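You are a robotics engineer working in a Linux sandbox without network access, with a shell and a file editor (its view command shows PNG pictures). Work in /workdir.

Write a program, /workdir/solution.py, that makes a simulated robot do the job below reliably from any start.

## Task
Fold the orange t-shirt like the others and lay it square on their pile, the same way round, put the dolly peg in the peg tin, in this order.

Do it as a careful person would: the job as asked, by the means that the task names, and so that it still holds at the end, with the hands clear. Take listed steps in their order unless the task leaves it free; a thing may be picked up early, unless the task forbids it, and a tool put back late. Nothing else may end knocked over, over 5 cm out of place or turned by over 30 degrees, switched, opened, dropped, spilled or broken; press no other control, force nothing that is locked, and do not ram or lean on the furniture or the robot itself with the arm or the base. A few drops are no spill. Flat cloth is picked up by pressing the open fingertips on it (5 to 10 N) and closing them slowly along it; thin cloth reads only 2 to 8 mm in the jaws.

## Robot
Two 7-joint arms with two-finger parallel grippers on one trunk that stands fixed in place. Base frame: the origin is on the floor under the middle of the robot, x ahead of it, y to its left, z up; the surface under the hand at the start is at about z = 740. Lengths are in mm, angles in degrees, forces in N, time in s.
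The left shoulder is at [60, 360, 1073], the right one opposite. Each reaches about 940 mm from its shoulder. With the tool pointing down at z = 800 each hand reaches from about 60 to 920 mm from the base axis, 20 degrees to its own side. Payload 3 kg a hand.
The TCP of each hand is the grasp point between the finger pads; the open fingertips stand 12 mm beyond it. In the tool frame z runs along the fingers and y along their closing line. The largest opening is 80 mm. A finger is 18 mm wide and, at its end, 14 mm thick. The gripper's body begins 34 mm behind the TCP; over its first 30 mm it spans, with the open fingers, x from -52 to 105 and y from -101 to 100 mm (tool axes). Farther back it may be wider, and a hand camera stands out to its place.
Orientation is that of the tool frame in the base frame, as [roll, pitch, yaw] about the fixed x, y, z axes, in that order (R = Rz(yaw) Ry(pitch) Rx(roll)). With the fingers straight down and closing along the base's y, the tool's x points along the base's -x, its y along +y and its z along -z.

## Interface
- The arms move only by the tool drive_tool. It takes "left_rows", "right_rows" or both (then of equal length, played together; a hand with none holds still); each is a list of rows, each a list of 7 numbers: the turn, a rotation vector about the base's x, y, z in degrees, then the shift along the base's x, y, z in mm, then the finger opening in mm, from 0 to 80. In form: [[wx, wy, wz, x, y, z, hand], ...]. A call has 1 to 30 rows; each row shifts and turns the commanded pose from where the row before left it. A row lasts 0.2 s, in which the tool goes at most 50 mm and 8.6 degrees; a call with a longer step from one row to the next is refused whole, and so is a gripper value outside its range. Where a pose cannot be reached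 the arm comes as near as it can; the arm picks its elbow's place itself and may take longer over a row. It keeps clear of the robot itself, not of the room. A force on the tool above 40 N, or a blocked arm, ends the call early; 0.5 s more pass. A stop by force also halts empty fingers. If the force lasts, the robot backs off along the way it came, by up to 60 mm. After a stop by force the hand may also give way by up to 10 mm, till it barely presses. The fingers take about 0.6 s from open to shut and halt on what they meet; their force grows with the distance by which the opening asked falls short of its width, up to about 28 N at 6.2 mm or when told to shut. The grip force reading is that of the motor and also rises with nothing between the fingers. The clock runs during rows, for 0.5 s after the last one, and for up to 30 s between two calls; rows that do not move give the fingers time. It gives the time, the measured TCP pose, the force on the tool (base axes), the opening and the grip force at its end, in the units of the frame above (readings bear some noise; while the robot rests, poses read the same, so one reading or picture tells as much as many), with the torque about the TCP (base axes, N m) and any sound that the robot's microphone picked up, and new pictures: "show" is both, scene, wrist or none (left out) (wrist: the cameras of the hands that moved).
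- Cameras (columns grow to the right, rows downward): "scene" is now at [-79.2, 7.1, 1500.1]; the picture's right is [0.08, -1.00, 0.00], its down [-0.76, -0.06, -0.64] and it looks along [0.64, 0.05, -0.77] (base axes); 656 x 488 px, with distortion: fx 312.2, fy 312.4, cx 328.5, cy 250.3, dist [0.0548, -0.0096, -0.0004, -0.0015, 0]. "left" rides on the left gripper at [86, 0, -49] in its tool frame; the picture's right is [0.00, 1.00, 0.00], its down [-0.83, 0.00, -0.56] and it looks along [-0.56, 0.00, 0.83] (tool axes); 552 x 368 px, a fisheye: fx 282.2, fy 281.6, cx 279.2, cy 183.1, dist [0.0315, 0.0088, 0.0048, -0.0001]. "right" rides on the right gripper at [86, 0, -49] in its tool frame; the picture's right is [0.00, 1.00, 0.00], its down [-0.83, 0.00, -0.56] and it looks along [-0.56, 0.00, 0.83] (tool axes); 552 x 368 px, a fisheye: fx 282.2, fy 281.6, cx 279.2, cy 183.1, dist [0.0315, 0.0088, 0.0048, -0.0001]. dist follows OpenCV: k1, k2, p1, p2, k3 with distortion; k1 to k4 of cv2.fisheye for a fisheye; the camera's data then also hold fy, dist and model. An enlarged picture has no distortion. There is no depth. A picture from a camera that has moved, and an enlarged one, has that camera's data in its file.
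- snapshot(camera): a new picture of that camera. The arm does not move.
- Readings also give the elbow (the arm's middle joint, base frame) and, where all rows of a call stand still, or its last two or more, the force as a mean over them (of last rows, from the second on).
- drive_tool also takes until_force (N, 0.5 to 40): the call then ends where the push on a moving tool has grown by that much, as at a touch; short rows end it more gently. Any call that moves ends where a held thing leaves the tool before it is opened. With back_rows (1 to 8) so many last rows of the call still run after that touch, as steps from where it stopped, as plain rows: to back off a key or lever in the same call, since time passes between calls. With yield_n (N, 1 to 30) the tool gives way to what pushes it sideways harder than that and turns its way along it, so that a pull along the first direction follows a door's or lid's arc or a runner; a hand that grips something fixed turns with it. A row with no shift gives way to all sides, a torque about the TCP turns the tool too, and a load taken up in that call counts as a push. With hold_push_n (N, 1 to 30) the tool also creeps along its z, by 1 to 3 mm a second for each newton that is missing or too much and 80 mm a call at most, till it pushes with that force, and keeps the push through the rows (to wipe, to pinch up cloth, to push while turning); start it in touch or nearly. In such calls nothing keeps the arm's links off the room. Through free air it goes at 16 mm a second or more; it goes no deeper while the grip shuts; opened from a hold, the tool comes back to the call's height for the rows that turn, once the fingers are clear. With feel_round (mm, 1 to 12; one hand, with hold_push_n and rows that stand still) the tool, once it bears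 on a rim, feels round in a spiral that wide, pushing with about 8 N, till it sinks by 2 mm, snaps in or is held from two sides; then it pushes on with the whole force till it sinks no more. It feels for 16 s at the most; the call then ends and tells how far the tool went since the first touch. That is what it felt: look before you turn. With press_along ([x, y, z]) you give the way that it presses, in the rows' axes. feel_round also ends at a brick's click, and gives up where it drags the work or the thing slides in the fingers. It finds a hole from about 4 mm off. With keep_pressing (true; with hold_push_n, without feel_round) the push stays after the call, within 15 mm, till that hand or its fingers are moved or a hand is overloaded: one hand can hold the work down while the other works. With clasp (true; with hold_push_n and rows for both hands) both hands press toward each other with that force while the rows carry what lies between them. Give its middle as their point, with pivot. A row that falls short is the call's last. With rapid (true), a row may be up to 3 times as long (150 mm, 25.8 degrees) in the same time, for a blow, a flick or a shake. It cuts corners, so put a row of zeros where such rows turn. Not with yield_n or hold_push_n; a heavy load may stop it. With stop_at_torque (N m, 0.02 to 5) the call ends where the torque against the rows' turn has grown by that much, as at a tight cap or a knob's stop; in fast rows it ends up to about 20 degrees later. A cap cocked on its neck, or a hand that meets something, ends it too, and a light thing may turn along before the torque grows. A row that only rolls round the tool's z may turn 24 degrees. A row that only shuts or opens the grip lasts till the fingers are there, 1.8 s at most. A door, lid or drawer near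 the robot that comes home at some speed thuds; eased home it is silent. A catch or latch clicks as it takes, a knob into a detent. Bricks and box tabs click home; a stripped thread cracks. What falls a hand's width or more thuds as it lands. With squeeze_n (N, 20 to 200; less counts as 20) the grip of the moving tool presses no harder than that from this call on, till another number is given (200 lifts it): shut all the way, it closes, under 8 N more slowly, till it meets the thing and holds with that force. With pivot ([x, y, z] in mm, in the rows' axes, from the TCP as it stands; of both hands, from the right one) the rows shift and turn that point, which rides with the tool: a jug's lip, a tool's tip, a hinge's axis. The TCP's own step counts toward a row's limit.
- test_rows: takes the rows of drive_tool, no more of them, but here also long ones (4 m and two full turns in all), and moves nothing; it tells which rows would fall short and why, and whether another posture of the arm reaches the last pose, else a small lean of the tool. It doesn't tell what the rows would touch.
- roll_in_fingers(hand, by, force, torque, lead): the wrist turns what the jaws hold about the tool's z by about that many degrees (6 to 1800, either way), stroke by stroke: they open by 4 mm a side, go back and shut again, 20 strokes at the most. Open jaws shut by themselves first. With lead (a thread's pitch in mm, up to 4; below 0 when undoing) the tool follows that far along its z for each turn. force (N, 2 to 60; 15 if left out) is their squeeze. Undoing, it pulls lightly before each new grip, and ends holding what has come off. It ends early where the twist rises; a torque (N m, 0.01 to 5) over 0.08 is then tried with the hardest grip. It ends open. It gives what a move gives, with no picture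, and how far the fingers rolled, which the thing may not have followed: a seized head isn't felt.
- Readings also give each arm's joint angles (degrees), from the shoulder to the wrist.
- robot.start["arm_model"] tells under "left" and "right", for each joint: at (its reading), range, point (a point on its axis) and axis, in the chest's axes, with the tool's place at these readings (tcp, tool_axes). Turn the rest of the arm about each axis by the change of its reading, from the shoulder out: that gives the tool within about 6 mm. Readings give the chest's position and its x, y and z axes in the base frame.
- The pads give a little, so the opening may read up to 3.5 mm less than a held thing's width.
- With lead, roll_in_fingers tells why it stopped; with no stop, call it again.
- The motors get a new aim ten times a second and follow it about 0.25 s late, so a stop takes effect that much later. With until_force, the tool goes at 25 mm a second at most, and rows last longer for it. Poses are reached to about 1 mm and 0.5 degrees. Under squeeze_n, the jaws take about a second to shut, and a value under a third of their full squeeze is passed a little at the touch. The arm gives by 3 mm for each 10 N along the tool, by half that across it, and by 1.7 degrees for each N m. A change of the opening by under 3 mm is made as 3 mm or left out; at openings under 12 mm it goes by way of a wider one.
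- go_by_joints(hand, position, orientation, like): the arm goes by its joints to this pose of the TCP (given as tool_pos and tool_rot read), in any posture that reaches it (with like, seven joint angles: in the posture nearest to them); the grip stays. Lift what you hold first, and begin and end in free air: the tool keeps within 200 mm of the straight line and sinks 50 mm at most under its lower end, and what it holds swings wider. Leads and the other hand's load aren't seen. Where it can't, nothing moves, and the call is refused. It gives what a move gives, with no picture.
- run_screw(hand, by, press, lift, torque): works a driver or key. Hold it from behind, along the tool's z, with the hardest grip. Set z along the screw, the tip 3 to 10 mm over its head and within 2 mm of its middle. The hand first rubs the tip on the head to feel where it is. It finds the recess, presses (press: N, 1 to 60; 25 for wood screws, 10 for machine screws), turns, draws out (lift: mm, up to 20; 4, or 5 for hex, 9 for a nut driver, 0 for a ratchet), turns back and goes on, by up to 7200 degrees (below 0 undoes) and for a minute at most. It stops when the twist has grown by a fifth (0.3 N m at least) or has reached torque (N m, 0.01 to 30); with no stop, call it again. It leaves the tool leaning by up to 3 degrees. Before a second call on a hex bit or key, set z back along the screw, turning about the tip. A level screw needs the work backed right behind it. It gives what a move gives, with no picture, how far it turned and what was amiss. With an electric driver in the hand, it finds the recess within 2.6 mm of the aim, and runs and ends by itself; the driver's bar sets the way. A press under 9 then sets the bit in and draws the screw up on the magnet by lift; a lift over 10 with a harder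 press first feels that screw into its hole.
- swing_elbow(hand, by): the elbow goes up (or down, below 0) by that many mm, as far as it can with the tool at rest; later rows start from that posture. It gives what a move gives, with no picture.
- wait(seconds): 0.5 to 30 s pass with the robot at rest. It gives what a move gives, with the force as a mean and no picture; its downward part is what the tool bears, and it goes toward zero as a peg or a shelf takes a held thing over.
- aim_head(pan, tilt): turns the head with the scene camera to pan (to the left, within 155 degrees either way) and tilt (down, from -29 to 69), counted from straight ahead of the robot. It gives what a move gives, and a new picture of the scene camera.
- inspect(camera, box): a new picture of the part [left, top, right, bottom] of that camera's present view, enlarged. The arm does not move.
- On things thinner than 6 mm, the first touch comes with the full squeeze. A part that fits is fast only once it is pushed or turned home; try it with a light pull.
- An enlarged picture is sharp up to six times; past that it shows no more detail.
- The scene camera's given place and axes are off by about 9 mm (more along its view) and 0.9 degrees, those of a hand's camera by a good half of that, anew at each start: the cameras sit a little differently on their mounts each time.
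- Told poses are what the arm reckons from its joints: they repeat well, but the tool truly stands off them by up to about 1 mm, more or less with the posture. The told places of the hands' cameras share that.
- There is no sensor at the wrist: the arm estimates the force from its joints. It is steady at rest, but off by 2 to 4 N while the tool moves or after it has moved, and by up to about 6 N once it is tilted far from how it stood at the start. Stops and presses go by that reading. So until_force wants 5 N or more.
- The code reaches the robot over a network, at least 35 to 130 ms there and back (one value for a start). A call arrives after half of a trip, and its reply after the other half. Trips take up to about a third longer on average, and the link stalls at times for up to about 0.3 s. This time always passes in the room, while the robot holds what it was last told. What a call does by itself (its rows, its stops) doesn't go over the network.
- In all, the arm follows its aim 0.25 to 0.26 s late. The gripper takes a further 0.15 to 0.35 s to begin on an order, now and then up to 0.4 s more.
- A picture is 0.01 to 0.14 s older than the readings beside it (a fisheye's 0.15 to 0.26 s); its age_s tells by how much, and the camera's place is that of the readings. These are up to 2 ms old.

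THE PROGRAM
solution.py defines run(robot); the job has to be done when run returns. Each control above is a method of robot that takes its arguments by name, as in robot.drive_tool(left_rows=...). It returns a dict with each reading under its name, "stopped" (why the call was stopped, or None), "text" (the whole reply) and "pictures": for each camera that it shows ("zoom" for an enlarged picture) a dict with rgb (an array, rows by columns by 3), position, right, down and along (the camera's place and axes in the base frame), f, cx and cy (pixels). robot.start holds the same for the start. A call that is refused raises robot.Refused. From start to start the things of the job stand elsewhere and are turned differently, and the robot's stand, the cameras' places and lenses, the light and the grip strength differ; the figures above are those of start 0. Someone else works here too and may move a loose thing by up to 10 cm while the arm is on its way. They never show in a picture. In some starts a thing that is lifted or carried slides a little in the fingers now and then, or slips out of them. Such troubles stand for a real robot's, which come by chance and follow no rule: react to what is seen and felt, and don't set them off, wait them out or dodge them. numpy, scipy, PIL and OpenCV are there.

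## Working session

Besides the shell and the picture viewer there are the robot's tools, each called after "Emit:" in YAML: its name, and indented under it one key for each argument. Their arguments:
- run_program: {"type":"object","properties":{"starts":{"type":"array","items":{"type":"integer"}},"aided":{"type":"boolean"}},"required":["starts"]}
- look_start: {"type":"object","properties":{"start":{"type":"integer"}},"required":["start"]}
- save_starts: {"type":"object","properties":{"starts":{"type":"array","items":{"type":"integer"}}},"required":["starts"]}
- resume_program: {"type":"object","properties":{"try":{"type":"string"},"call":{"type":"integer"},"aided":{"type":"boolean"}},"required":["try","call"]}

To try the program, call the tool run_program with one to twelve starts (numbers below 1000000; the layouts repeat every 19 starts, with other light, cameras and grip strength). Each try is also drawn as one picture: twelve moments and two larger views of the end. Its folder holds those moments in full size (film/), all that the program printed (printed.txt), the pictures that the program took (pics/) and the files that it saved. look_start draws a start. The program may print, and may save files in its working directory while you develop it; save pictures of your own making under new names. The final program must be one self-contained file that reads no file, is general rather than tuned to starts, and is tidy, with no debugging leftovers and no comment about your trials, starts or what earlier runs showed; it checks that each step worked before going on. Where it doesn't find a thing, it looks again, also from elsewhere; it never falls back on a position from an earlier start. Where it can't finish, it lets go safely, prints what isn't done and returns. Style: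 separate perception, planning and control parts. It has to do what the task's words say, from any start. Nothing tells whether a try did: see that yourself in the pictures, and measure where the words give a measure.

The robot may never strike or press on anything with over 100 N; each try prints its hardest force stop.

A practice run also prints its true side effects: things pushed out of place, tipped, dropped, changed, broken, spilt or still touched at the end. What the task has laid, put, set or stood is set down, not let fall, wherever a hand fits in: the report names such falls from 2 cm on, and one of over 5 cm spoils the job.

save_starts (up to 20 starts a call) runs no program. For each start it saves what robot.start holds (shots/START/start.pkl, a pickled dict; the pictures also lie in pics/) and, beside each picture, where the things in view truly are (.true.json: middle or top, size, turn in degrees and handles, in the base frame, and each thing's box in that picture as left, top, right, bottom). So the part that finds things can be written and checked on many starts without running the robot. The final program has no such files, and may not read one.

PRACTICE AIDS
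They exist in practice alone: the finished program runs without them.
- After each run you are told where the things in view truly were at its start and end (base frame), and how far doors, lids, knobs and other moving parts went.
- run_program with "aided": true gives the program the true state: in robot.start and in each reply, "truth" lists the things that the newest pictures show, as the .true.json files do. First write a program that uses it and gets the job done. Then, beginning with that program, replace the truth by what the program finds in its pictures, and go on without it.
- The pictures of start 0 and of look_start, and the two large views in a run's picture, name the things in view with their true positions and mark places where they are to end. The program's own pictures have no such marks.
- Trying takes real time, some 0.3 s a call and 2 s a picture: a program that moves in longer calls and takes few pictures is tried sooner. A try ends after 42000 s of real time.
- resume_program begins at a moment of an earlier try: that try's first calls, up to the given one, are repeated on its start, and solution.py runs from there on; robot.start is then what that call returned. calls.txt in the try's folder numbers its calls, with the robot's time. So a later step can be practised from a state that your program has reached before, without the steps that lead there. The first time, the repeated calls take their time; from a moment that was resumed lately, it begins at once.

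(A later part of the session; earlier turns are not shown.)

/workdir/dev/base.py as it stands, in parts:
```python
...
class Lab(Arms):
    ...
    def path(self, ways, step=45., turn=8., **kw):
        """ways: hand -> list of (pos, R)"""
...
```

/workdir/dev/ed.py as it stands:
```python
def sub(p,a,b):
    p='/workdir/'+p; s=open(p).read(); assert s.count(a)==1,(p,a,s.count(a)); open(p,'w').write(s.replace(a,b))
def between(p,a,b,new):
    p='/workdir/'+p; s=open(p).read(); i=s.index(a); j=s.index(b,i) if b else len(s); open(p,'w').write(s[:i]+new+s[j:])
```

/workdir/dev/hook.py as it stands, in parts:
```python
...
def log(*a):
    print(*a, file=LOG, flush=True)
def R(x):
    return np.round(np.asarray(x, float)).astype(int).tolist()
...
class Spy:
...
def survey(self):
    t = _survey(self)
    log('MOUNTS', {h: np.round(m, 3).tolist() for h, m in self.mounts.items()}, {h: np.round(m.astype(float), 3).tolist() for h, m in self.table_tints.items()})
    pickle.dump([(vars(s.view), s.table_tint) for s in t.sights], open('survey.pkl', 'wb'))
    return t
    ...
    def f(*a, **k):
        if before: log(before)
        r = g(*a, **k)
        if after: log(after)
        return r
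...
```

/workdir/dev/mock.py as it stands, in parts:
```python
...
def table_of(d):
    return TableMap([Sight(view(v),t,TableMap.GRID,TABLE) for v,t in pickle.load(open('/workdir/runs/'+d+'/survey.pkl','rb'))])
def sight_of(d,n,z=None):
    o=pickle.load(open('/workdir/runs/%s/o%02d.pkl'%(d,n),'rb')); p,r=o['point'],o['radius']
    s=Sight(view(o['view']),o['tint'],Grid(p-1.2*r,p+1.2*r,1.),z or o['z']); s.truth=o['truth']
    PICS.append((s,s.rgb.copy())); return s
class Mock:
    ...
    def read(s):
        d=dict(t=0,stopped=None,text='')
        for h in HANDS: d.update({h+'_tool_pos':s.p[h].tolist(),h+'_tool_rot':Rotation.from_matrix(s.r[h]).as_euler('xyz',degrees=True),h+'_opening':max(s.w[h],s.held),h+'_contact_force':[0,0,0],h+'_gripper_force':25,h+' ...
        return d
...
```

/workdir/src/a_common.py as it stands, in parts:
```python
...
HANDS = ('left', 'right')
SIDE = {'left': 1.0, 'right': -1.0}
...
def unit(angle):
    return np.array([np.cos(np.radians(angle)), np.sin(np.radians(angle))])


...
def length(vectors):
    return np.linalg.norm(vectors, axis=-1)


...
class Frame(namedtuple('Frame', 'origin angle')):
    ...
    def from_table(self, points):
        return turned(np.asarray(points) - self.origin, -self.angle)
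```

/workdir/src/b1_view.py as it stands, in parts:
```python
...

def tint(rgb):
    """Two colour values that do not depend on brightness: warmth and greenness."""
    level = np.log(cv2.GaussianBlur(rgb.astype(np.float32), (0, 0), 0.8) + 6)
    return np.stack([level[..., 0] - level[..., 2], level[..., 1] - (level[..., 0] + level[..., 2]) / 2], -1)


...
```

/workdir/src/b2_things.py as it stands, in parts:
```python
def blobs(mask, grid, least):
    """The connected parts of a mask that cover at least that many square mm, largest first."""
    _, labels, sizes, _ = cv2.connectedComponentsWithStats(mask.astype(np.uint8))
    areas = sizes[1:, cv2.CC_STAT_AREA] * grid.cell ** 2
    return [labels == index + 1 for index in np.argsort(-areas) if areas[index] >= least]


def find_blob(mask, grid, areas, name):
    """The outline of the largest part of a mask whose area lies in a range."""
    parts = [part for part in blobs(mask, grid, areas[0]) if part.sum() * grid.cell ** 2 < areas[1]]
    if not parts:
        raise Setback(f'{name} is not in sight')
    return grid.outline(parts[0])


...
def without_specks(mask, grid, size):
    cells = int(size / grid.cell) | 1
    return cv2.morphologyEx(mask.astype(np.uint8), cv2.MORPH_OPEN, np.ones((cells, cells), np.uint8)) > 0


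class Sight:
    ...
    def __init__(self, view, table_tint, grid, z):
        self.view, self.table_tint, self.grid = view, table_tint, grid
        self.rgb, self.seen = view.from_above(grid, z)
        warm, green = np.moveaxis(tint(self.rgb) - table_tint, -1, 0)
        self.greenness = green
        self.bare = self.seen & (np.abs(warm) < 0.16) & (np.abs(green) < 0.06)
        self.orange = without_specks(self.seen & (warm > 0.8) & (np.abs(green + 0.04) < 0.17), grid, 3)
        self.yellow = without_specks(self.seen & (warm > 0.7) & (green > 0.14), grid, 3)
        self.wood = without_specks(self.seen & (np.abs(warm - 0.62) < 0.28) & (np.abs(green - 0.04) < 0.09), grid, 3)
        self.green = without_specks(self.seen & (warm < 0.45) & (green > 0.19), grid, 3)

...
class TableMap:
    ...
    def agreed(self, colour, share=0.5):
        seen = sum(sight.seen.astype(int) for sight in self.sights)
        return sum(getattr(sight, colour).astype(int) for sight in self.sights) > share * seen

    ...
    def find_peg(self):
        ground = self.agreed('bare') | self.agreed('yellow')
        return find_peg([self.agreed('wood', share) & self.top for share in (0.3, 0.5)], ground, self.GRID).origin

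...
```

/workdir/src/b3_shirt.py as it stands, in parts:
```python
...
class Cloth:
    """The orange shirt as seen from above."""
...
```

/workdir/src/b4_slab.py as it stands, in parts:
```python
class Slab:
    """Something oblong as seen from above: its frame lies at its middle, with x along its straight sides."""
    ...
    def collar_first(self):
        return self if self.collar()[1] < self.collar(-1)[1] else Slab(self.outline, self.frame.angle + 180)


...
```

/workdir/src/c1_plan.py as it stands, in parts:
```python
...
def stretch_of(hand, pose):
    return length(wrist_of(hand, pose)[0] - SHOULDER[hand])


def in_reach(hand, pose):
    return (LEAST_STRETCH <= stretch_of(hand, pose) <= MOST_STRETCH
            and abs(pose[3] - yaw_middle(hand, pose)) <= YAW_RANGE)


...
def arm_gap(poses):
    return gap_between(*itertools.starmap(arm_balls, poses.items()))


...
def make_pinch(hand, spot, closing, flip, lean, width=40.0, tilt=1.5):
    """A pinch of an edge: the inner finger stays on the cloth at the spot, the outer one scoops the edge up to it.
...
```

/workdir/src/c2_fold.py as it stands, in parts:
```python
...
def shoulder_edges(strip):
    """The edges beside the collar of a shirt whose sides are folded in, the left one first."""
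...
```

View /workdir/pics/a.png

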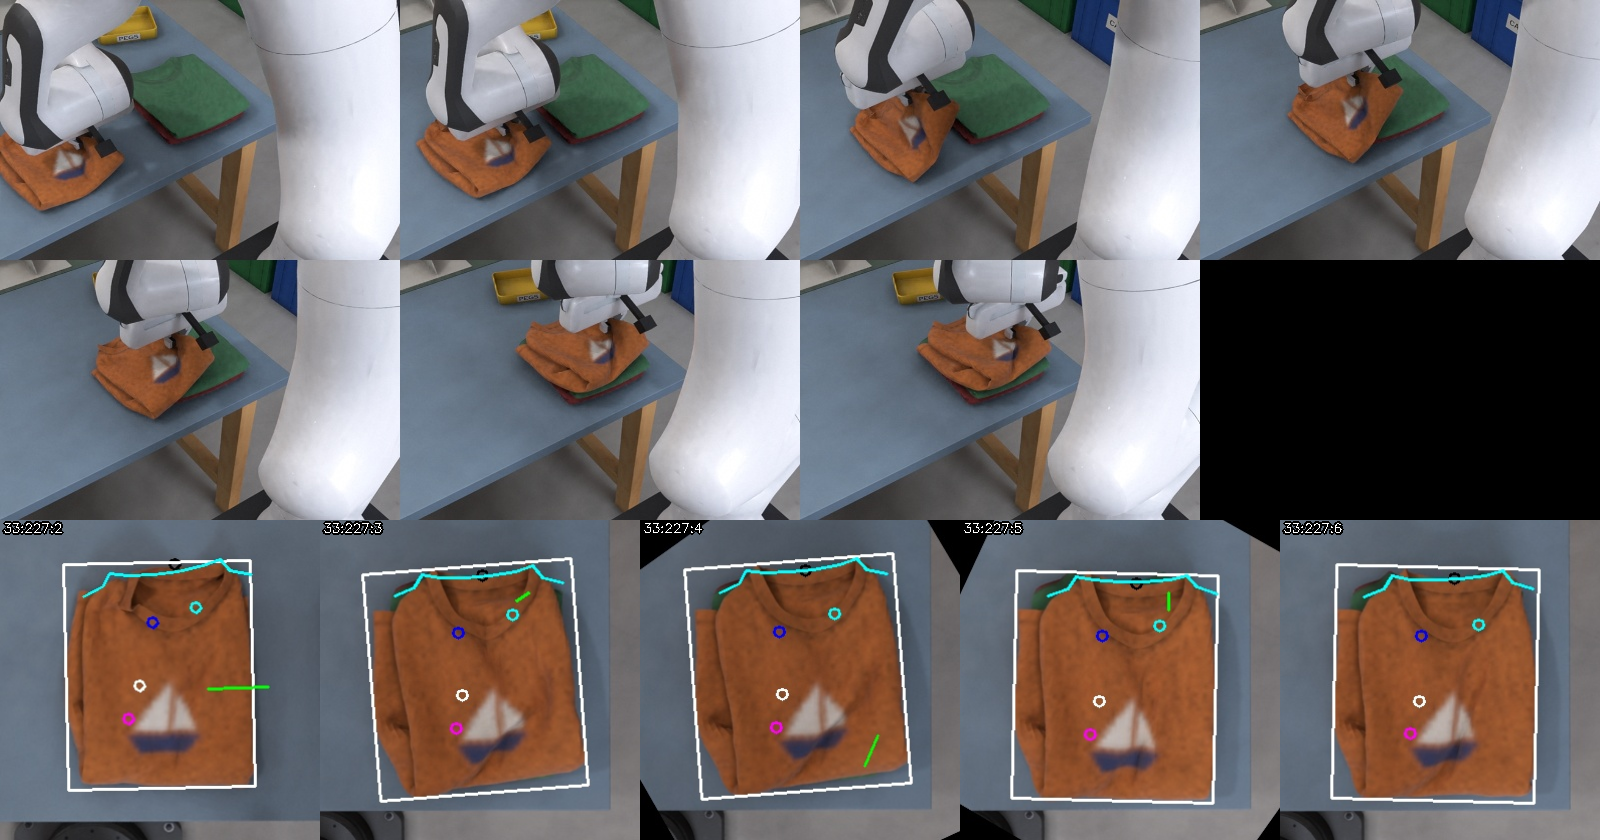

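```bash
cd /workdir && cat > /tmp/p.py <<'EOF'
exec(open('/workdir/dev/mock.py').read())
import builtins,re
P=builtins.print
def marks(d):
    n=0;k={}
    for l in open(f'/workdir/runs/{d}/log.txt'):
        if l.startswith('LOOK'): n=int(l.split()[1])
        if 'draw_up.carry' in l: k['UP']=n+1
        if l.strip()=='STRIP': k['STRIP']=n
    return k
ds=[os.path.basename(d) for d in sorted(glob.glob('/workdir/runs/03[01]_*'))]
for d in ds:
    k=marks(d)
    if 'UP' in k:
        s=sight_of(d,1); pile=Slab(find_blob(s.green,s.grid,(25e3,7e4),'')).collar_first()
        a,b=(Slab(Cloth(sight_of(d,k['UP']+i)).outline,pile.frame.angle) for i in (-1,0))
        def corner(o,side): return o[np.argsort(o@(-1,side))[-25:]].mean(0)
        P(d,[ (R(corner(a.frame.from_table(a.outline),s)), R(corner(a.frame.from_table(a.outline),s)-corner(pile.frame.from_table(b.outline),s))) for s in (1,-1)], R(corner(pile.frame.from_table(pile.outline),1)))
_c=is_clear
for d in ds:
    k=marks(d)
    if 'STRIP' in k:
        t=table_of(d); s=sight_of(d,k['STRIP']); strip=Slab(Cloth(s).outline,10); e=shoulder_edges(strip)
        out=[]
        for la,lb in ((6,6),(12,12),(15,15),(18,18),(24,12),(30,12)):
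            ps={h:make_pinch(h,x.point+26*unit(x.inward),x.inward,-90*SIDE[h],l*SIDE[h],tilt=4.).pose for h,x,l in zip(HANDS,e,(la,lb))}
            out.append('%3.0f%s'%(arm_gap(ps),''.join(h[0] for h in HANDS if not in_reach(h,ps[h]))))
        P(d,R(e[0].point),R(e[1].point),'span',R(length(e[0].point-e[1].point)),R(strip.frame.angle),R(strip.size),*out,R(stretch_of('right',ps['right'])))
EOF
python /tmp/p.py
```

```text
030_start191 [([-102, 83], [11, 11]), ([-100, -84], [-10, 8])] [-97, 75]
030_start192 [([-96, 79], [11, 7]), ([-105, -74], [-11, 7])] [-97, 76]
030_start195 [([-97, 88], [-2, 4]), ([-105, -86], [-13, 5])] [-97, 76]
030_start197 [([-113, 76], [-7, -8]), ([-97, -80], [-8, -4])] [-96, 77]
030_start201 [([-110, 84], [0, -7]), ([-104, -84], [-10, -2])] [-97, 76]
030_start202 [([-109, 92], [6, 8]), ([-99, -92], [-22, 6])] [-97, 77]
030_start205 [([-117, 84], [-7, -9]), ([-98, -91], [-6, -11])] [-96, 77]
031_start214 [([-112, 78], [-1, 3]), ([-104, -95], [-35, -1])] [-97, 75]
031_start215 [([-95, 91], [-3, 6]), ([-107, -91], [-16, 9])] [-98, 75]
031_start217 [([-100, 70], [0, 3]), ([-105, -71], [-15, 8])] [-97, 76]
031_start222 [([-83, 79], [14, 8]), ([-102, -72], [-12, 17])] [-96, 76]
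031_start223 [([-103, 89], [12, -2]), ([-95, -88], [-12, -3])] [-97, 76]
031_start226 [([-99, 88], [15, 14]), ([-96, -92], [-6, 13])] [-97, 76]
031_start227 [([-103, 75], [5, 3]), ([-106, -86], [-20, 14])] [-97, 76]
030_start191 [324, -131] [370, -255] span 133 14 [439, 176]  19  45  61  70  70  77 261
030_start192 [441, 66] [424, -51] span 118 0 [430, 158]  28  42  49  56  56  62 382
030_start195 [333, -165] [360, -261] span 100 17 [437, 179]  -0  18  31  38  38  44 253
030_start197 [376, -155] [418, -266] span 119 21 [434, 167]  -3  23  40  57  56  63 305
030_start201 [324, 129] [339, 12] span 118 9 [442, 171]  28  42  49  56  56  62 369
030_start202 [286, 40] [310, -74] span 117 8 [446, 189]  27  41  48  55  55  61 292
030_start205 [345, -185] [387, -304] span 127 18 [445, 179]  -6  22  40  60  60  71 273
031_start212 [331, -334] [377, -452] span 127 23 [435, 169] -44   0  24  49  45  59 287
031_start213 [294, -422] [339, -525] span 112 30 [441, 164] -49l  -5l  19  43  41  55 291
031_start214 [323, -149] [366, -280] span 139 19 [437, 197]  14  41  58  76  75  83 256
031_start215 [425, 60] [423, -57] span 117 -5 [441, 183]  27  41  48  55  55  61 377
031_start217 [329, 19] [335, -85] span 104 3 [432, 167]  15  29  36  42  42  49 300
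031_start222 [306, -20] [314, -113] span 93 1 [429, 175]   3  17  24  31  30  37 270
031_start223 [336, 28] [355, -85] span 116 9 [445, 189]  26  40  47  54  53  60 315
031_start224 [344, -196] [388, -307] span 119 19 [442, 191] -15  13  31  51  52  63 273
031_start225 [315, -250] [342, -380] span 134 22 [420, 178] -20r  13r  34r  56  55r  69r 238
031_start226 [370, 134] [367, 13] span 121 8 [432, 185]  31  45  52  59  59  65 386
031_start227 [389, -20] [399, -140] span 120 10 [440, 169]  30  44  51  58  58  64 321
```

```bash
cd /workdir && sed -n '/^PEG/,$p' runs/031_start226/log.txt | grep -v "survey\|MOUNTS" | cut -c1-130 | head -30; cat > /tmp/p.py <<'EOF'
exec(open('/workdir/dev/mock.py').read())
import builtins,re
P=builtins.print
d='031_start226'; t=table_of(d); g=t.GRID
ims=[np.dstack([t.agreed('wood',.3)*128+t.agreed('wood',.5)*127,t.agreed('yellow')*200,t.agreed('bare')*150]).astype(np.uint8).transpose(1,0,2)[::-1,::-1,::-1]]
n=max(int(f[-6:-4]) for f in glob.glob(f'/workdir/runs/{d}/o*.pkl'))
s=sight_of(d,n); 
ims+= [cv2.resize(x.transpose(1,0,2)[::-1,::-1,::-1],(334,334)) for x in (s.rgb,np.dstack([s.wood*255,s.orange*255,s.bare*150]).astype(np.uint8))]
cv2.imwrite('/workdir/pics/a.png',np.hstack(ims))
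p=np.array([598.,428]); near=length(s.grid.points-p)<6
P((tint(s.rgb)-s.table_tint)[near].mean(0).tolist())
EOF
python /tmp/p.py
```

```text
PEG
t=470/2796 look.look.travel r[675, -165, 1040, 90, 0, 24] f[1, 2, 2] w80.0 g0 
LOOK 21 call 210 [[458, -253, 792], [479, -290, 796], [349, -309, 786], [348, -254, 787]] [491, -294, 793] 0.25 832.0
  SLAB [669, -223] 119.9 [131, 101] 0.970
t=478/2801 look.look.travel l[729, 413, 1041, -45, 17, -17] f[1, -2, -2] w80.0 g0 
LOOK 22 call 214 [[458, -253, 792], [479, -290, 796], [349, -309, 786], [348, -254, 787]] [491, -294, 793] 0.25 832.0
t=483/2805 work.take.travel l[689, 452, 794, -120, 20, 9] f[1, 2, -1] w40.0 g0 
t=485/2806 f.work.take l[689, 452, 762, -121, 20, 9] f[1, 0, 1] w40.0 g0 stopped in row 6 (left hand): the force on the tool chang
t=487/2807 f.work.take l[689, 452, 762, -121, 20, 9] f[1, 0, 1] w15.1 g40 
t=493/2814 work.bring.carry l[664, -220, 804, -60, -20, 10] f[0, 0, 1] w15.1 g40 
LOOK 23 call 220 [[458, -253, 792], [479, -290, 796], [349, -309, 786], [348, -254, 787]] [491, -294, 793] 0.25 832.0
t=499/2822 work.bring.carry l[689, 452, 796, -121, 20, 9] f[2, 1, -1] w15.1 g40 
t=501/2825 f.work.bring l[688, 452, 761, -121, 20, 9] f[1, 0, -1] w15.1 g40 stopped in row 7 (left hand): the force on the tool ch
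t=503/2826 work.bring.open_and_rise l[689, 452, 826, -121, 20, 9] f[2, 0, -2] w29.9 g0 
t=505/2827 look.travel.rise l[689, 452, 1030, -121, 20, 9] f[1, 1, -1] w29.9 g0 
t=512/2832 look.look.travel r[711, -182, 1040, 45, 17, 17] f[0, -1, 2] w80.0 g0 
LOOK 24 call 228 [[458, -253, 792], [479, -290, 796], [349, -309, 786], [348, -254, 787]] [491, -294, 793] 0.25 832.0
  SLAB [669, -223] 119.8 [131, 101] 0.969
t=520/2838 look.look.travel l[731, 412, 1040, -45, 17, -16] f[2, 0, 1] w79.8 g0 
LOOK 25 call 232 [[458, -253, 792], [479, -290, 796], [349, -309, 786], [348, -254, 787]] [491, -294, 793] 0.25 832.0
t=526/2842 work.take.travel l[689, 452, 794, -123, 20, 9] f[1, 1, 0] w39.7 g0 
t=528/2843 f.work.take l[688, 452, 762, -123, 20, 9] f[0, 1, -1] w39.7 g0 stopped in row 6 (left hand): the force on the tool chan
t=529/2844 f.work.take l[688, 452, 762, -123, 20, 9] f[0, 0, -2] w0.0 g31 
t=531/2845 work.take.open_and_rise l[688, 453, 827, -123, 20, 8] f[1, 1, 0] w29.9 g0 
PRINT Setback: the fingers have missed the peg
t=533/2846 look.travel.rise l[688, 452, 1030, -123, 20, 8] f[1, 0, -2] w49.9 g0 
t=541/2850 look.look.travel r[711, -182, 1040, 45, 17, 17] f[1, 0, 0] w80.0 g0 
LOOK 26 call 242 [[458, -253, 792], [479, -290, 796], [349, -309, 786], [348, -254, 787]] [491, -294, 793] 0.25 832.0
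  SLAB [669, -223] 119.9 [131, 101] 0.970
t=549/2856 look.look.travel l[729, 411, 1040, -45, 17, -17] f[3, 1, -1] w80.0 g0 
[0.7629262208938599, 0.04635848477482796]
```

View /workdir/pics/a.png

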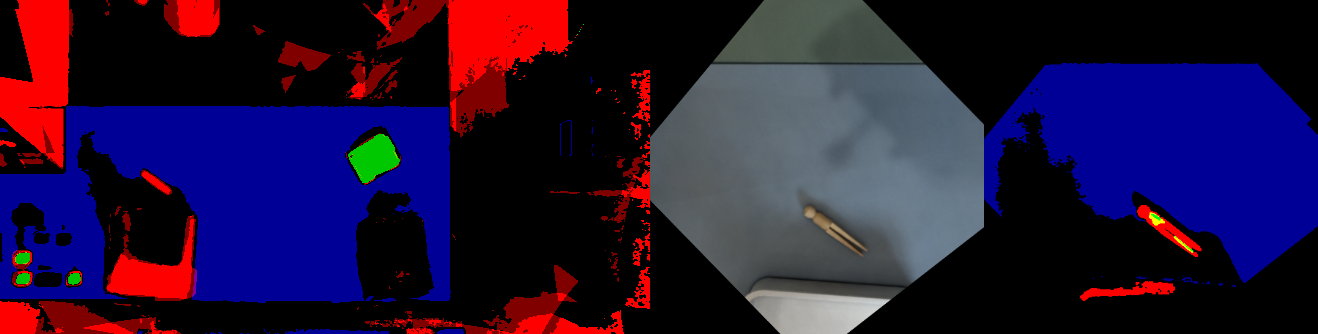

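```bash
cd /workdir && cat > /tmp/e.py <<'EOF'
exec(open('/workdir/dev/ed.py').read())
sub('src/b2_things.py', "def blobs(mask", '''def without_drift(tints, seen, grid):
    """Colours against that of the bare table nearby, which drifts from place to place with the light."""
    drift, window = np.zeros_like(tints), (int(110 / grid.cell),) * 2
    for _ in range(4):
        bare = (seen & np.all(np.abs(tints - drift) < (0.13, 0.05), -1)).astype(np.float32)
        drift = cv2.blur(tints * bare[..., None], window) / (cv2.blur(bare, window) + 0.08)[..., None]
    return tints - drift


def blobs(mask''')
sub('src/b2_things.py', "np.moveaxis(tint(self.rgb) - table_tint, -1, 0)", "np.moveaxis(without_drift(tint(self.rgb) - table_tint, self.seen, grid), -1, 0)")
EOF
python /tmp/e.py; cat > /tmp/p.py <<'EOF'
exec(open('/workdir/dev/mock.py').read())
import builtins,re
P=builtins.print
ds=[os.path.basename(os.path.dirname(d)) for d in sorted(glob.glob('/workdir/runs/03[01]_*/survey.pkl')+glob.glob('/workdir/runs/029_*/survey.pkl'))]
new=without_drift; ims=[]
for d in ds:
    without_drift=lambda t,s,g:t; a=table_of(d); without_drift=new; t=table_of(d)
    im=np.dstack([a.agreed('bare',.3)*200,t.agreed('bare',.3)*200,t.agreed('wood',.3)*255+0]).astype(np.uint8)
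    im=cv2.resize(im.transpose(1,0,2)[::-1,::-1][50:],None,fx=.55,fy=.55,interpolation=cv2.INTER_AREA).copy()
    try: r=str(R(t.find_peg()))
    except Setback: r='NONE'
    cv2.putText(im,d[9:]+r,(2,12),0,.45,(255,255,255),1); ims.append(im)
while len(ims)%5: ims.append(ims[0]*0)
cv2.imwrite('/workdir/pics/a.png',np.vstack([np.hstack(ims[i:i+5]) for i in range(0,len(ims),5)]))
EOF
python /tmp/p.py
```

```text
(no output)
```

View /workdir/pics/a.png

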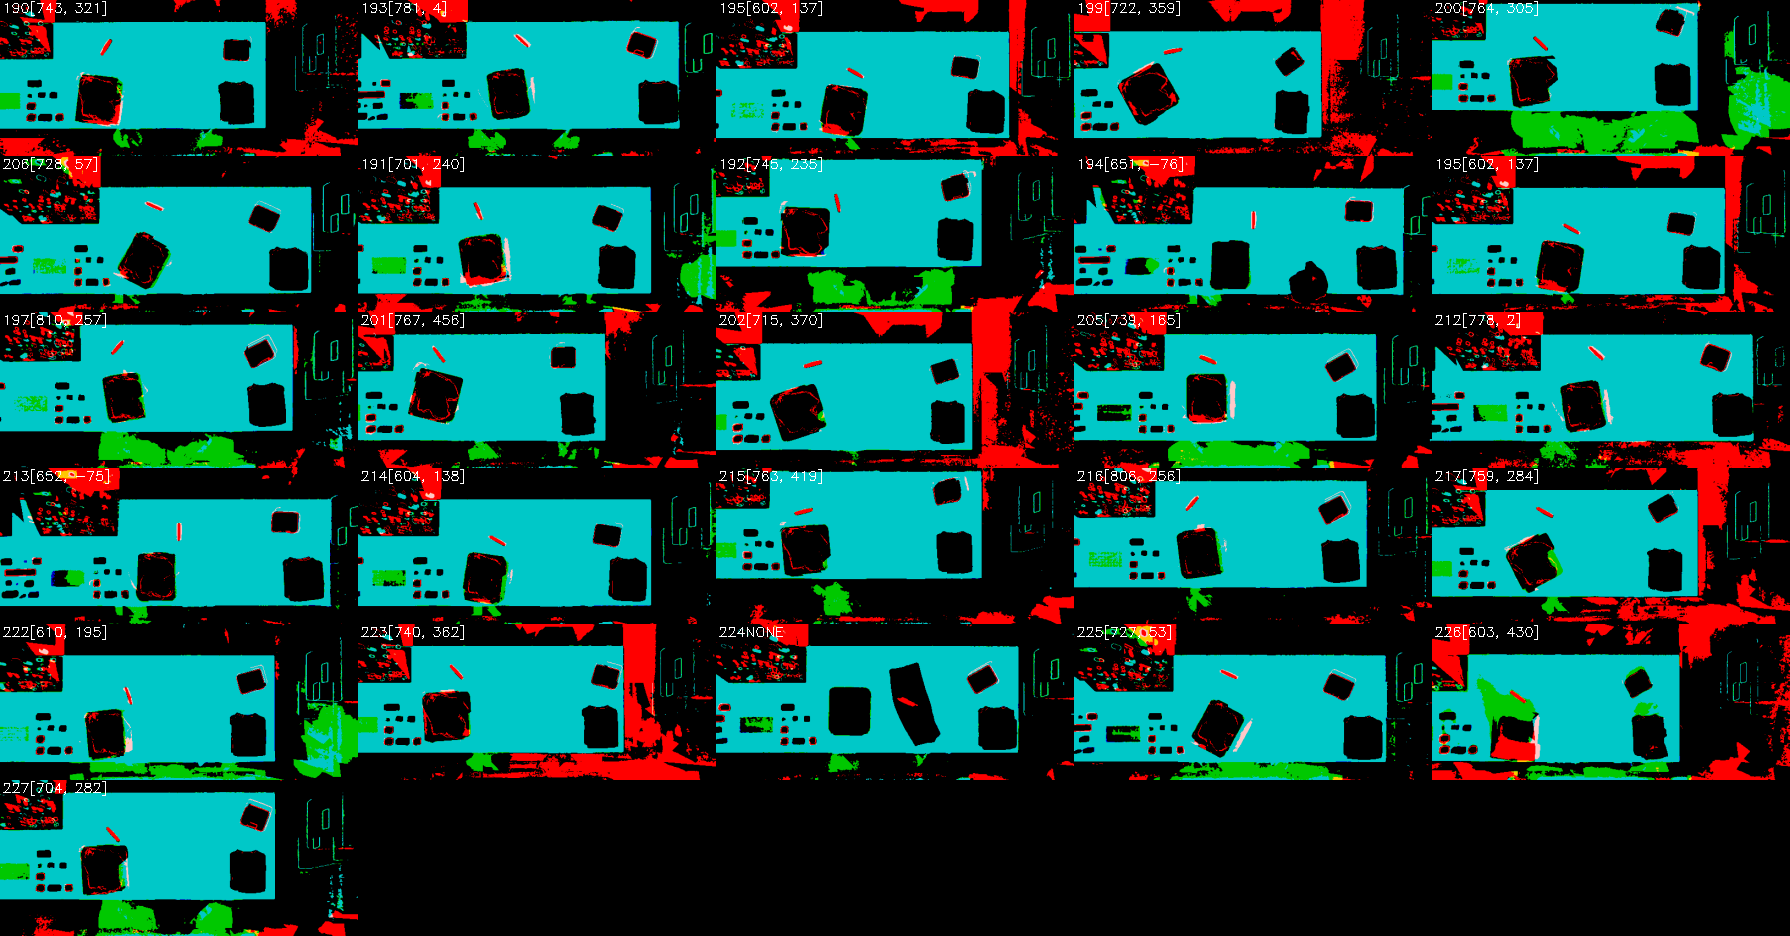

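```bash
cd /workdir && cat > /tmp/e.py <<'EOF'
exec(open('/workdir/dev/ed.py').read())
sub('src/b2_things.py', "        bare = (seen & np.all(np.abs(tints - drift) < (0.13, 0.05), -1)).astype(np.float32)\n",
 "        bare = without_specks(seen & np.all(np.abs(tints - drift) < BARE, -1), grid, 40).astype(np.float32)\n")
sub('src/b2_things.py', "def tint(rgb):", "BARE = (0.16, 0.06)\n\n\ndef tint(rgb):")
sub('src/b2_things.py', "(np.abs(warm) < 0.16) & (np.abs(green) < 0.06)", "(np.abs(warm) < BARE[0]) & (np.abs(green) < BARE[1])")
EOF
python /tmp/e.py; sed -i 's/fx=.55,fy=.55/fx=.45,fy=.45/' /tmp/p.py; cat >> /tmp/p.py <<'EOF'
for d in ds:
    L=open(f'/workdir/runs/{d}/log.txt').read().split('\n')
    for i,l in enumerate(L):
        if l.startswith('LOOK') and 'bring.carry' in L[i-1]:
            n=int(l.split()[1]); s=sight_of(d,n-2); tin=Slab(find_blob(s.yellow,s.grid,(6e3,4e4),'')); s=sight_of(d,n)
            beyond=(np.abs(tin.frame.from_table(s.grid.points[s.yellow])) - tin.size / 2).max(-1)
            P(d[9:],n,(beyond<0).sum(),(beyond>6).sum(),(beyond>12).sum(),end=' | ')
a=cv2.imread('/workdir/pics/a.png'); b=cv2.imread('/workdir/runs/031_start226/o23.jpg'); b=cv2.resize(b,(128,128)); a[-128:,-128:]=b; cv2.imwrite('/workdir/pics/a.png',a)
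EOF
python /tmp/p.py
```

```text
Traceback (most recent call last):
  File "/tmp/e.py", line 4, in <module>
    sub('src/b2_things.py', "def tint(rgb):", "BARE = (0.16, 0.06)\n\n\ndef tint(rgb):")
    ~~~^^^^^^^^^^^^^^^^^^^^^^^^^^^^^^^^^^^^^^^^^^^^^^^^^^^^^^^^^^^^^^^^^^^^^^^^^^^^^^^^^
  File "<string>", line 2, in sub
AssertionError: ('/workdir/src/b2_things.py', 'def tint(rgb):', 0)
Traceback (most recent call last):
  File "/tmp/p.py", line 7, in <module>
    without_drift=lambda t,s,g:t; a=table_of(d); without_drift=new; t=table_of(d)
                                                                      ~~~~~~~~^^^
  File "<string>", line 7, in table_of
  File "<string>", line 239, in __init__
  File "<string>", line 204, in without_drift
NameError: name 'BARE' is not defined
```

View /workdir/pics/a.png

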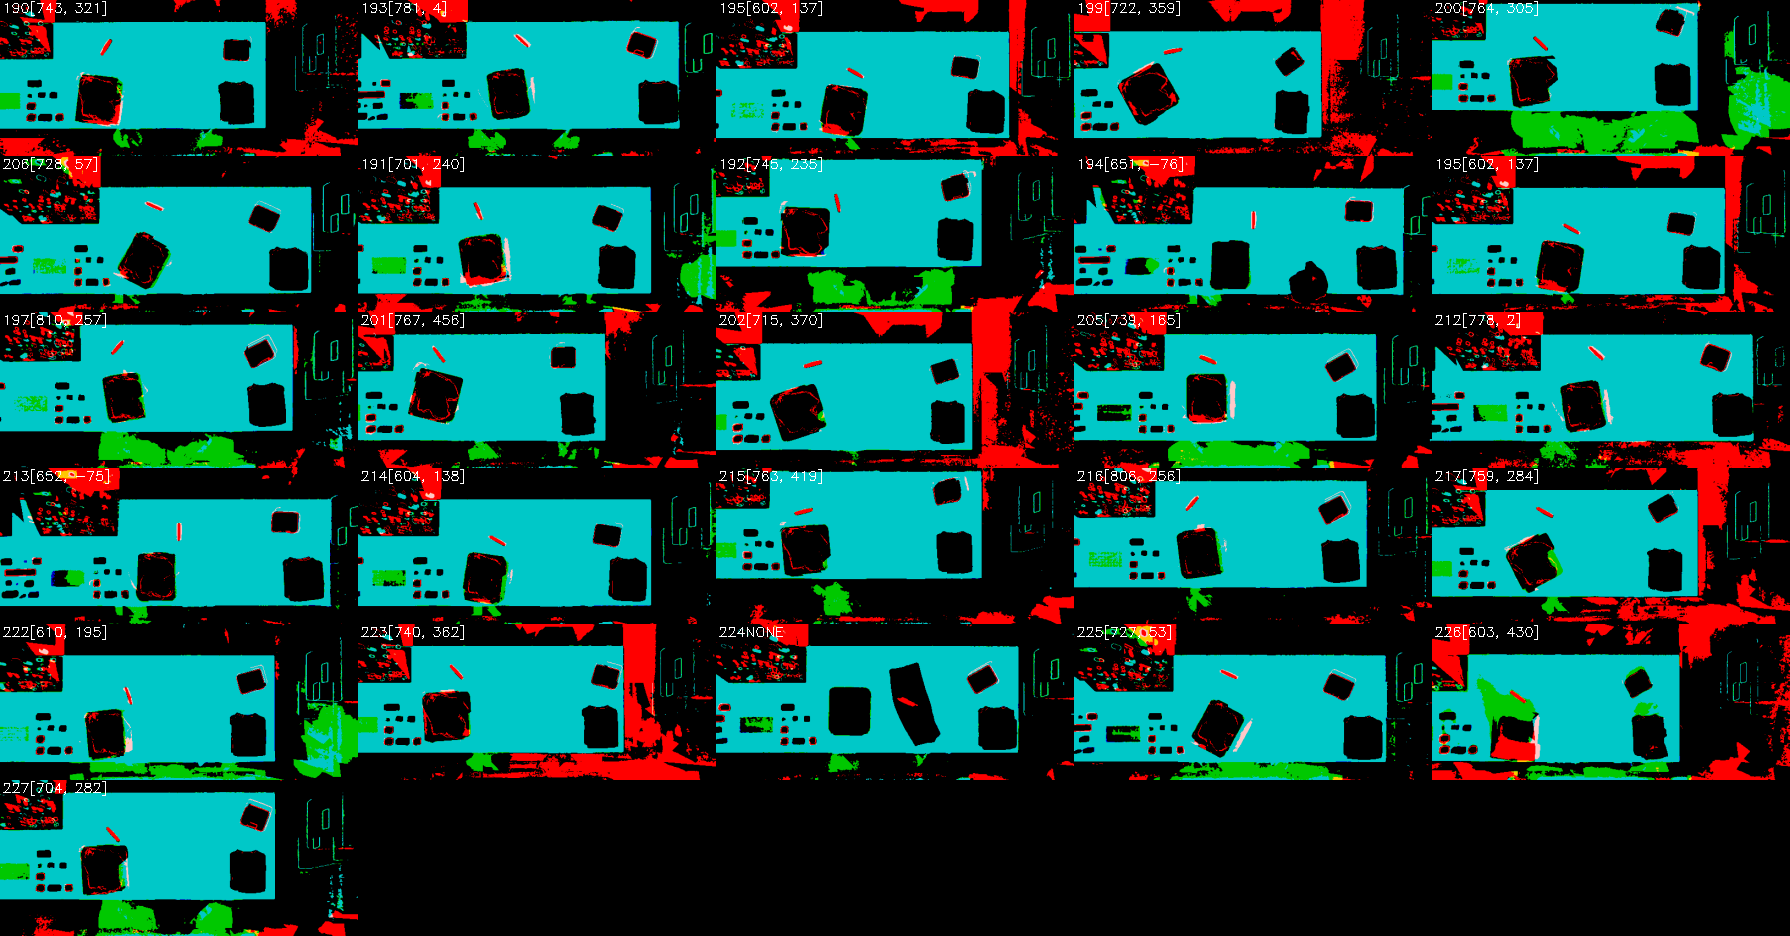

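```bash
cd /workdir && ls && wc -l src/*.py && cat src/a_common.py src/b1_view.py
```

```text
__pycache__
dev
pics
runs
shots
solution.py
src
start0
   77 src/a_common.py
  122 src/b1_view.py
  125 src/b2_things.py
  213 src/b3_shirt.py
   86 src/b4_slab.py
  278 src/c1_plan.py
  137 src/c2_fold.py
  213 src/d1_arms.py
  127 src/e1_unfold.py
  223 src/e2_fold.py
 1601 total
"""Fold the orange t-shirt, lay it on the pile of folded shirts, then put the dolly peg in its tin.

Lengths are in mm and angles in degrees, in the base frame. A hand's pose is the vector
[x, y, z, yaw, lean_x, lean_y]: the fingers point down, turned by yaw, and the top of the
hand leans toward (lean_x, lean_y) by that vector's length.
"""
import itertools
from collections import namedtuple
from contextlib import contextmanager, suppress

import cv2
import numpy as np
from scipy import ndimage, optimize, stats
from scipy.spatial.transform import Rotation

TABLE = 740.0
PILE_TOP, TIN_FLOOR, TIN_RIM = TABLE + 42.0, TABLE + 4.0, TABLE + 30.0
PEG_LENGTH, PEG_WIDTH, PEG_OPENING = 100.0, 16.0, 40.0
HANDS = ('left', 'right')
SIDE = {'left': 1.0, 'right': -1.0}
OTHER = {'left': 'right', 'right': 'left'}
DOWN = np.diag([-1.0, 1.0, -1.0])
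OPEN = 80.0
# The hands' cameras: place and axes in the tool frame, and their pictures in pixels.
CAMERA = np.array([86.0, 0.0, -49.0])
CAMERA_AXES = np.array([[0.0, 1.0, 0.0], [-0.83, 0.0, -0.56], [-0.56, 0.0, 0.83]])
PICTURE_SIZE, FOCAL_LENGTH = np.array([552, 368]), 282.0


class Setback(Exception):
    """A step did not work; the job lets go, looks again and goes on from what it sees."""


def unit(angle):
    return np.array([np.cos(np.radians(angle)), np.sin(np.radians(angle))])


def heading(vector):
    return np.degrees(np.arctan2(vector[1], vector[0]))


def wrap(angle, period=360.0):
    return (angle + period / 2) % period - period / 2


def length(vectors):
    return np.linalg.norm(vectors, axis=-1)


def turned(points, angle):
    c, s = unit(angle)
    return np.asarray(points, float) @ np.array([[c, s], [-s, c]])


def make_pose(point, z, yaw, lean=(0.0, 0.0)):
    return np.array([point[0], point[1], z, yaw, lean[0], lean[1]], float)


def at_height(pose, z):
    return make_pose(pose, z, pose[3], pose[4:])


def tool_axes(pose):
    lean = Rotation.from_rotvec([-pose[5], pose[4], 0.0], degrees=True)
    return (lean * Rotation.from_euler('z', pose[3], degrees=True)).as_matrix() @ DOWN


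class Frame(namedtuple('Frame', 'origin angle')):
    """A place and a direction on the table."""

    def to_table(self, points):
        return self.origin + turned(points, self.angle)

    def from_table(self, points):
        return turned(np.asarray(points) - self.origin, -self.angle)


# ======================================================================================
# Perception
# ======================================================================================

class Grid:
    """A raster on the table: columns run along x and rows along y."""

    def __init__(self, low, high, cell):
        self.low, self.cell = np.array(low, float), cell
        self.points = np.stack(np.meshgrid(*(np.arange(a, b, cell) for a, b in zip(low, high))), -1)

    def place(self, cells):
        return self.low + np.asarray(cells, float) * self.cell

    def cells(self, points):
        return (np.asarray(points) - self.low) / self.cell

    def read(self, image, points):
        cells = self.cells(points)
        return ndimage.map_coordinates(image, [cells[..., 1], cells[..., 0]], order=1, mode='nearest')

    def fill(self, *polygons):
        image = np.zeros(self.points.shape[:2], np.uint8)
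        for polygon in polygons:
            if len(polygon) > 2:
                cv2.fillPoly(image, [np.round(self.cells(polygon) * 16).astype(np.int32)], 1, shift=4)
        return image > 0

    def outline(self, mask):
        contours, _ = cv2.findContours(mask.astype(np.uint8), cv2.RETR_EXTERNAL, cv2.CHAIN_APPROX_NONE)
        return self.place(max(contours, key=len)[:, 0])


class View:
    """A picture of a hand's camera; mount is that camera's shift and turn off its told place."""

    def __init__(self, picture, pose, mount):
        tool = tool_axes(pose)
        told = np.column_stack([picture['right'], picture['down'], picture['along']])
        self.rgb = np.ascontiguousarray(picture['rgb'])
        self.origin = np.array(picture['position']) + tool @ mount[:3]
        self.axes = Rotation.from_rotvec(tool @ mount[3:], degrees=True).as_matrix() @ told
        self.centre = np.array([picture['cx'], picture['cy']])
        self.focal = np.array([picture['f'], picture.get('fy', picture['f'])])
        self.fisheye = picture['dist'] if picture.get('model') == 'fisheye' else None

    def from_above(self, grid, z):
        """The picture laid on the level z, and where it shows that level clear of the open fingers."""
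        points = np.dstack([grid.points, np.full(grid.points.shape[:2], z)])
        local = (points - self.origin) @ self.axes
        across = length(local[..., :2]) + 1e-9
        angle = np.minimum(np.arctan2(across, local[..., 2]), 1.5)
        radius = np.tan(angle) if self.fisheye is None else angle * np.polyval([*self.fisheye[::-1], 1], angle ** 2)
        pixels = (self.centre + self.focal * local[..., :2] * (radius / across)[..., None]).astype(np.float32)
        inside = np.all((pixels > 1) & (pixels < np.array(self.rgb.shape[1::-1]) - 2), -1)
        fingers = (local[..., 1] > 0.31 * local[..., 2]) & (np.abs(local[..., 0]) > 0.28 * local[..., 2])
        return cv2.remap(self.rgb, pixels, None, cv2.INTER_LINEAR), inside & ~fingers

    def bearings(self, points, z):
        rays = np.column_stack([points, np.full(len(points), z)]) - self.origin
        return rays / length(rays)[:, None] @ self.axes


def common_features(views):
    """For each two views, the bearings of the small features that both of them show."""
    grid, z, patch = Grid((200, -1000), (1100, 1000), 2.0), TABLE + 10, (15, 15)
    details, usable = [], []
    for view in views:
        rgb, seen = view.from_above(grid, z)
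        grey = np.log(rgb.mean(-1) + 6)
        fine = cv2.GaussianBlur(grey, (0, 0), 1) - cv2.GaussianBlur(grey, (0, 0), 5)
        details.append(np.clip(128 + 300 * fine, 0, 255).astype(np.uint8))
        usable.append(ndimage.minimum_filter(seen, 25))
    for i, j in itertools.combinations(range(len(views)), 2):
        mask = (usable[i] & usable[j]).astype(np.uint8)
        first = cv2.goodFeaturesToTrack(details[i], 400, 0.02, 6, mask=mask, blockSize=7)
        if first is None:
            continue
        second = cv2.calcOpticalFlowPyrLK(details[i], details[j], first, None, winSize=patch, maxLevel=2)[0]
        alike = [cv2.matchTemplate(cv2.getRectSubPix(details[i], patch, a), cv2.getRectSubPix(details[j], patch, b),
                                   cv2.TM_CCOEFF_NORMED)[0, 0] > 0.85 for a, b in zip(first[:, 0], second[:, 0])]
        yield (i, j, views[i].bearings(grid.place(first[alike, 0]), z),
               views[j].bearings(grid.place(second[alike, 0]), z))


def find_mount(shots):
    """How a hand's camera sits, from pictures at several poses: the rays to one feature must meet."""
    mount, usual = np.zeros(6), np.array([3.0, 3.0, 3.0, 0.3, 0.3, 0.3])
    pairs = list(common_features([View(picture, pose, mount) for picture, pose in shots]))

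    def misses(trial):
        views = [View(picture, pose, trial) for picture, pose in shots]
        pixels = [np.zeros(0)]
        for i, j, first, second in pairs:
            base = views[j].origin - views[i].origin
            a, b = first @ views[i].axes.T, second @ views[j].axes.T
            spread = np.hypot(length(np.cross(a, base)), length(np.cross(b, base)))
            pixels.append(views[i].focal[0] * (np.cross(a, b) @ base) / (spread + 1e-6))
        return np.concatenate(pixels)

    for limit in (10.0, 2.0, 1.0):
        good = np.abs(misses(mount)) < limit
        mount = optimize.least_squares(lambda m: np.r_[misses(m)[good] / 0.5, m / usual], mount,
                                       loss='soft_l1', x_scale=usual).x
    return mount


def tint(rgb):
    """Two colour values that do not depend on brightness: warmth and greenness."""
    level = np.log(cv2.GaussianBlur(rgb.astype(np.float32), (0, 0), 0.8) + 6)
    return np.stack([level[..., 0] - level[..., 2], level[..., 1] - (level[..., 0] + level[..., 2]) / 2], -1)


def find_table_tint(views):
    """The table's colour as this camera shows it; all other colours are judged against it."""
    grid = Grid((350, -500), (800, 500), 5.0)
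    pictures = [view.from_above(grid, TABLE) for view in views]
    tints = np.concatenate([tint(rgb)[seen] for rgb, seen in pictures])
    usual = np.median(tints, 0)
    return np.median(tints[length(tints - usual) < 0.12], 0)
```

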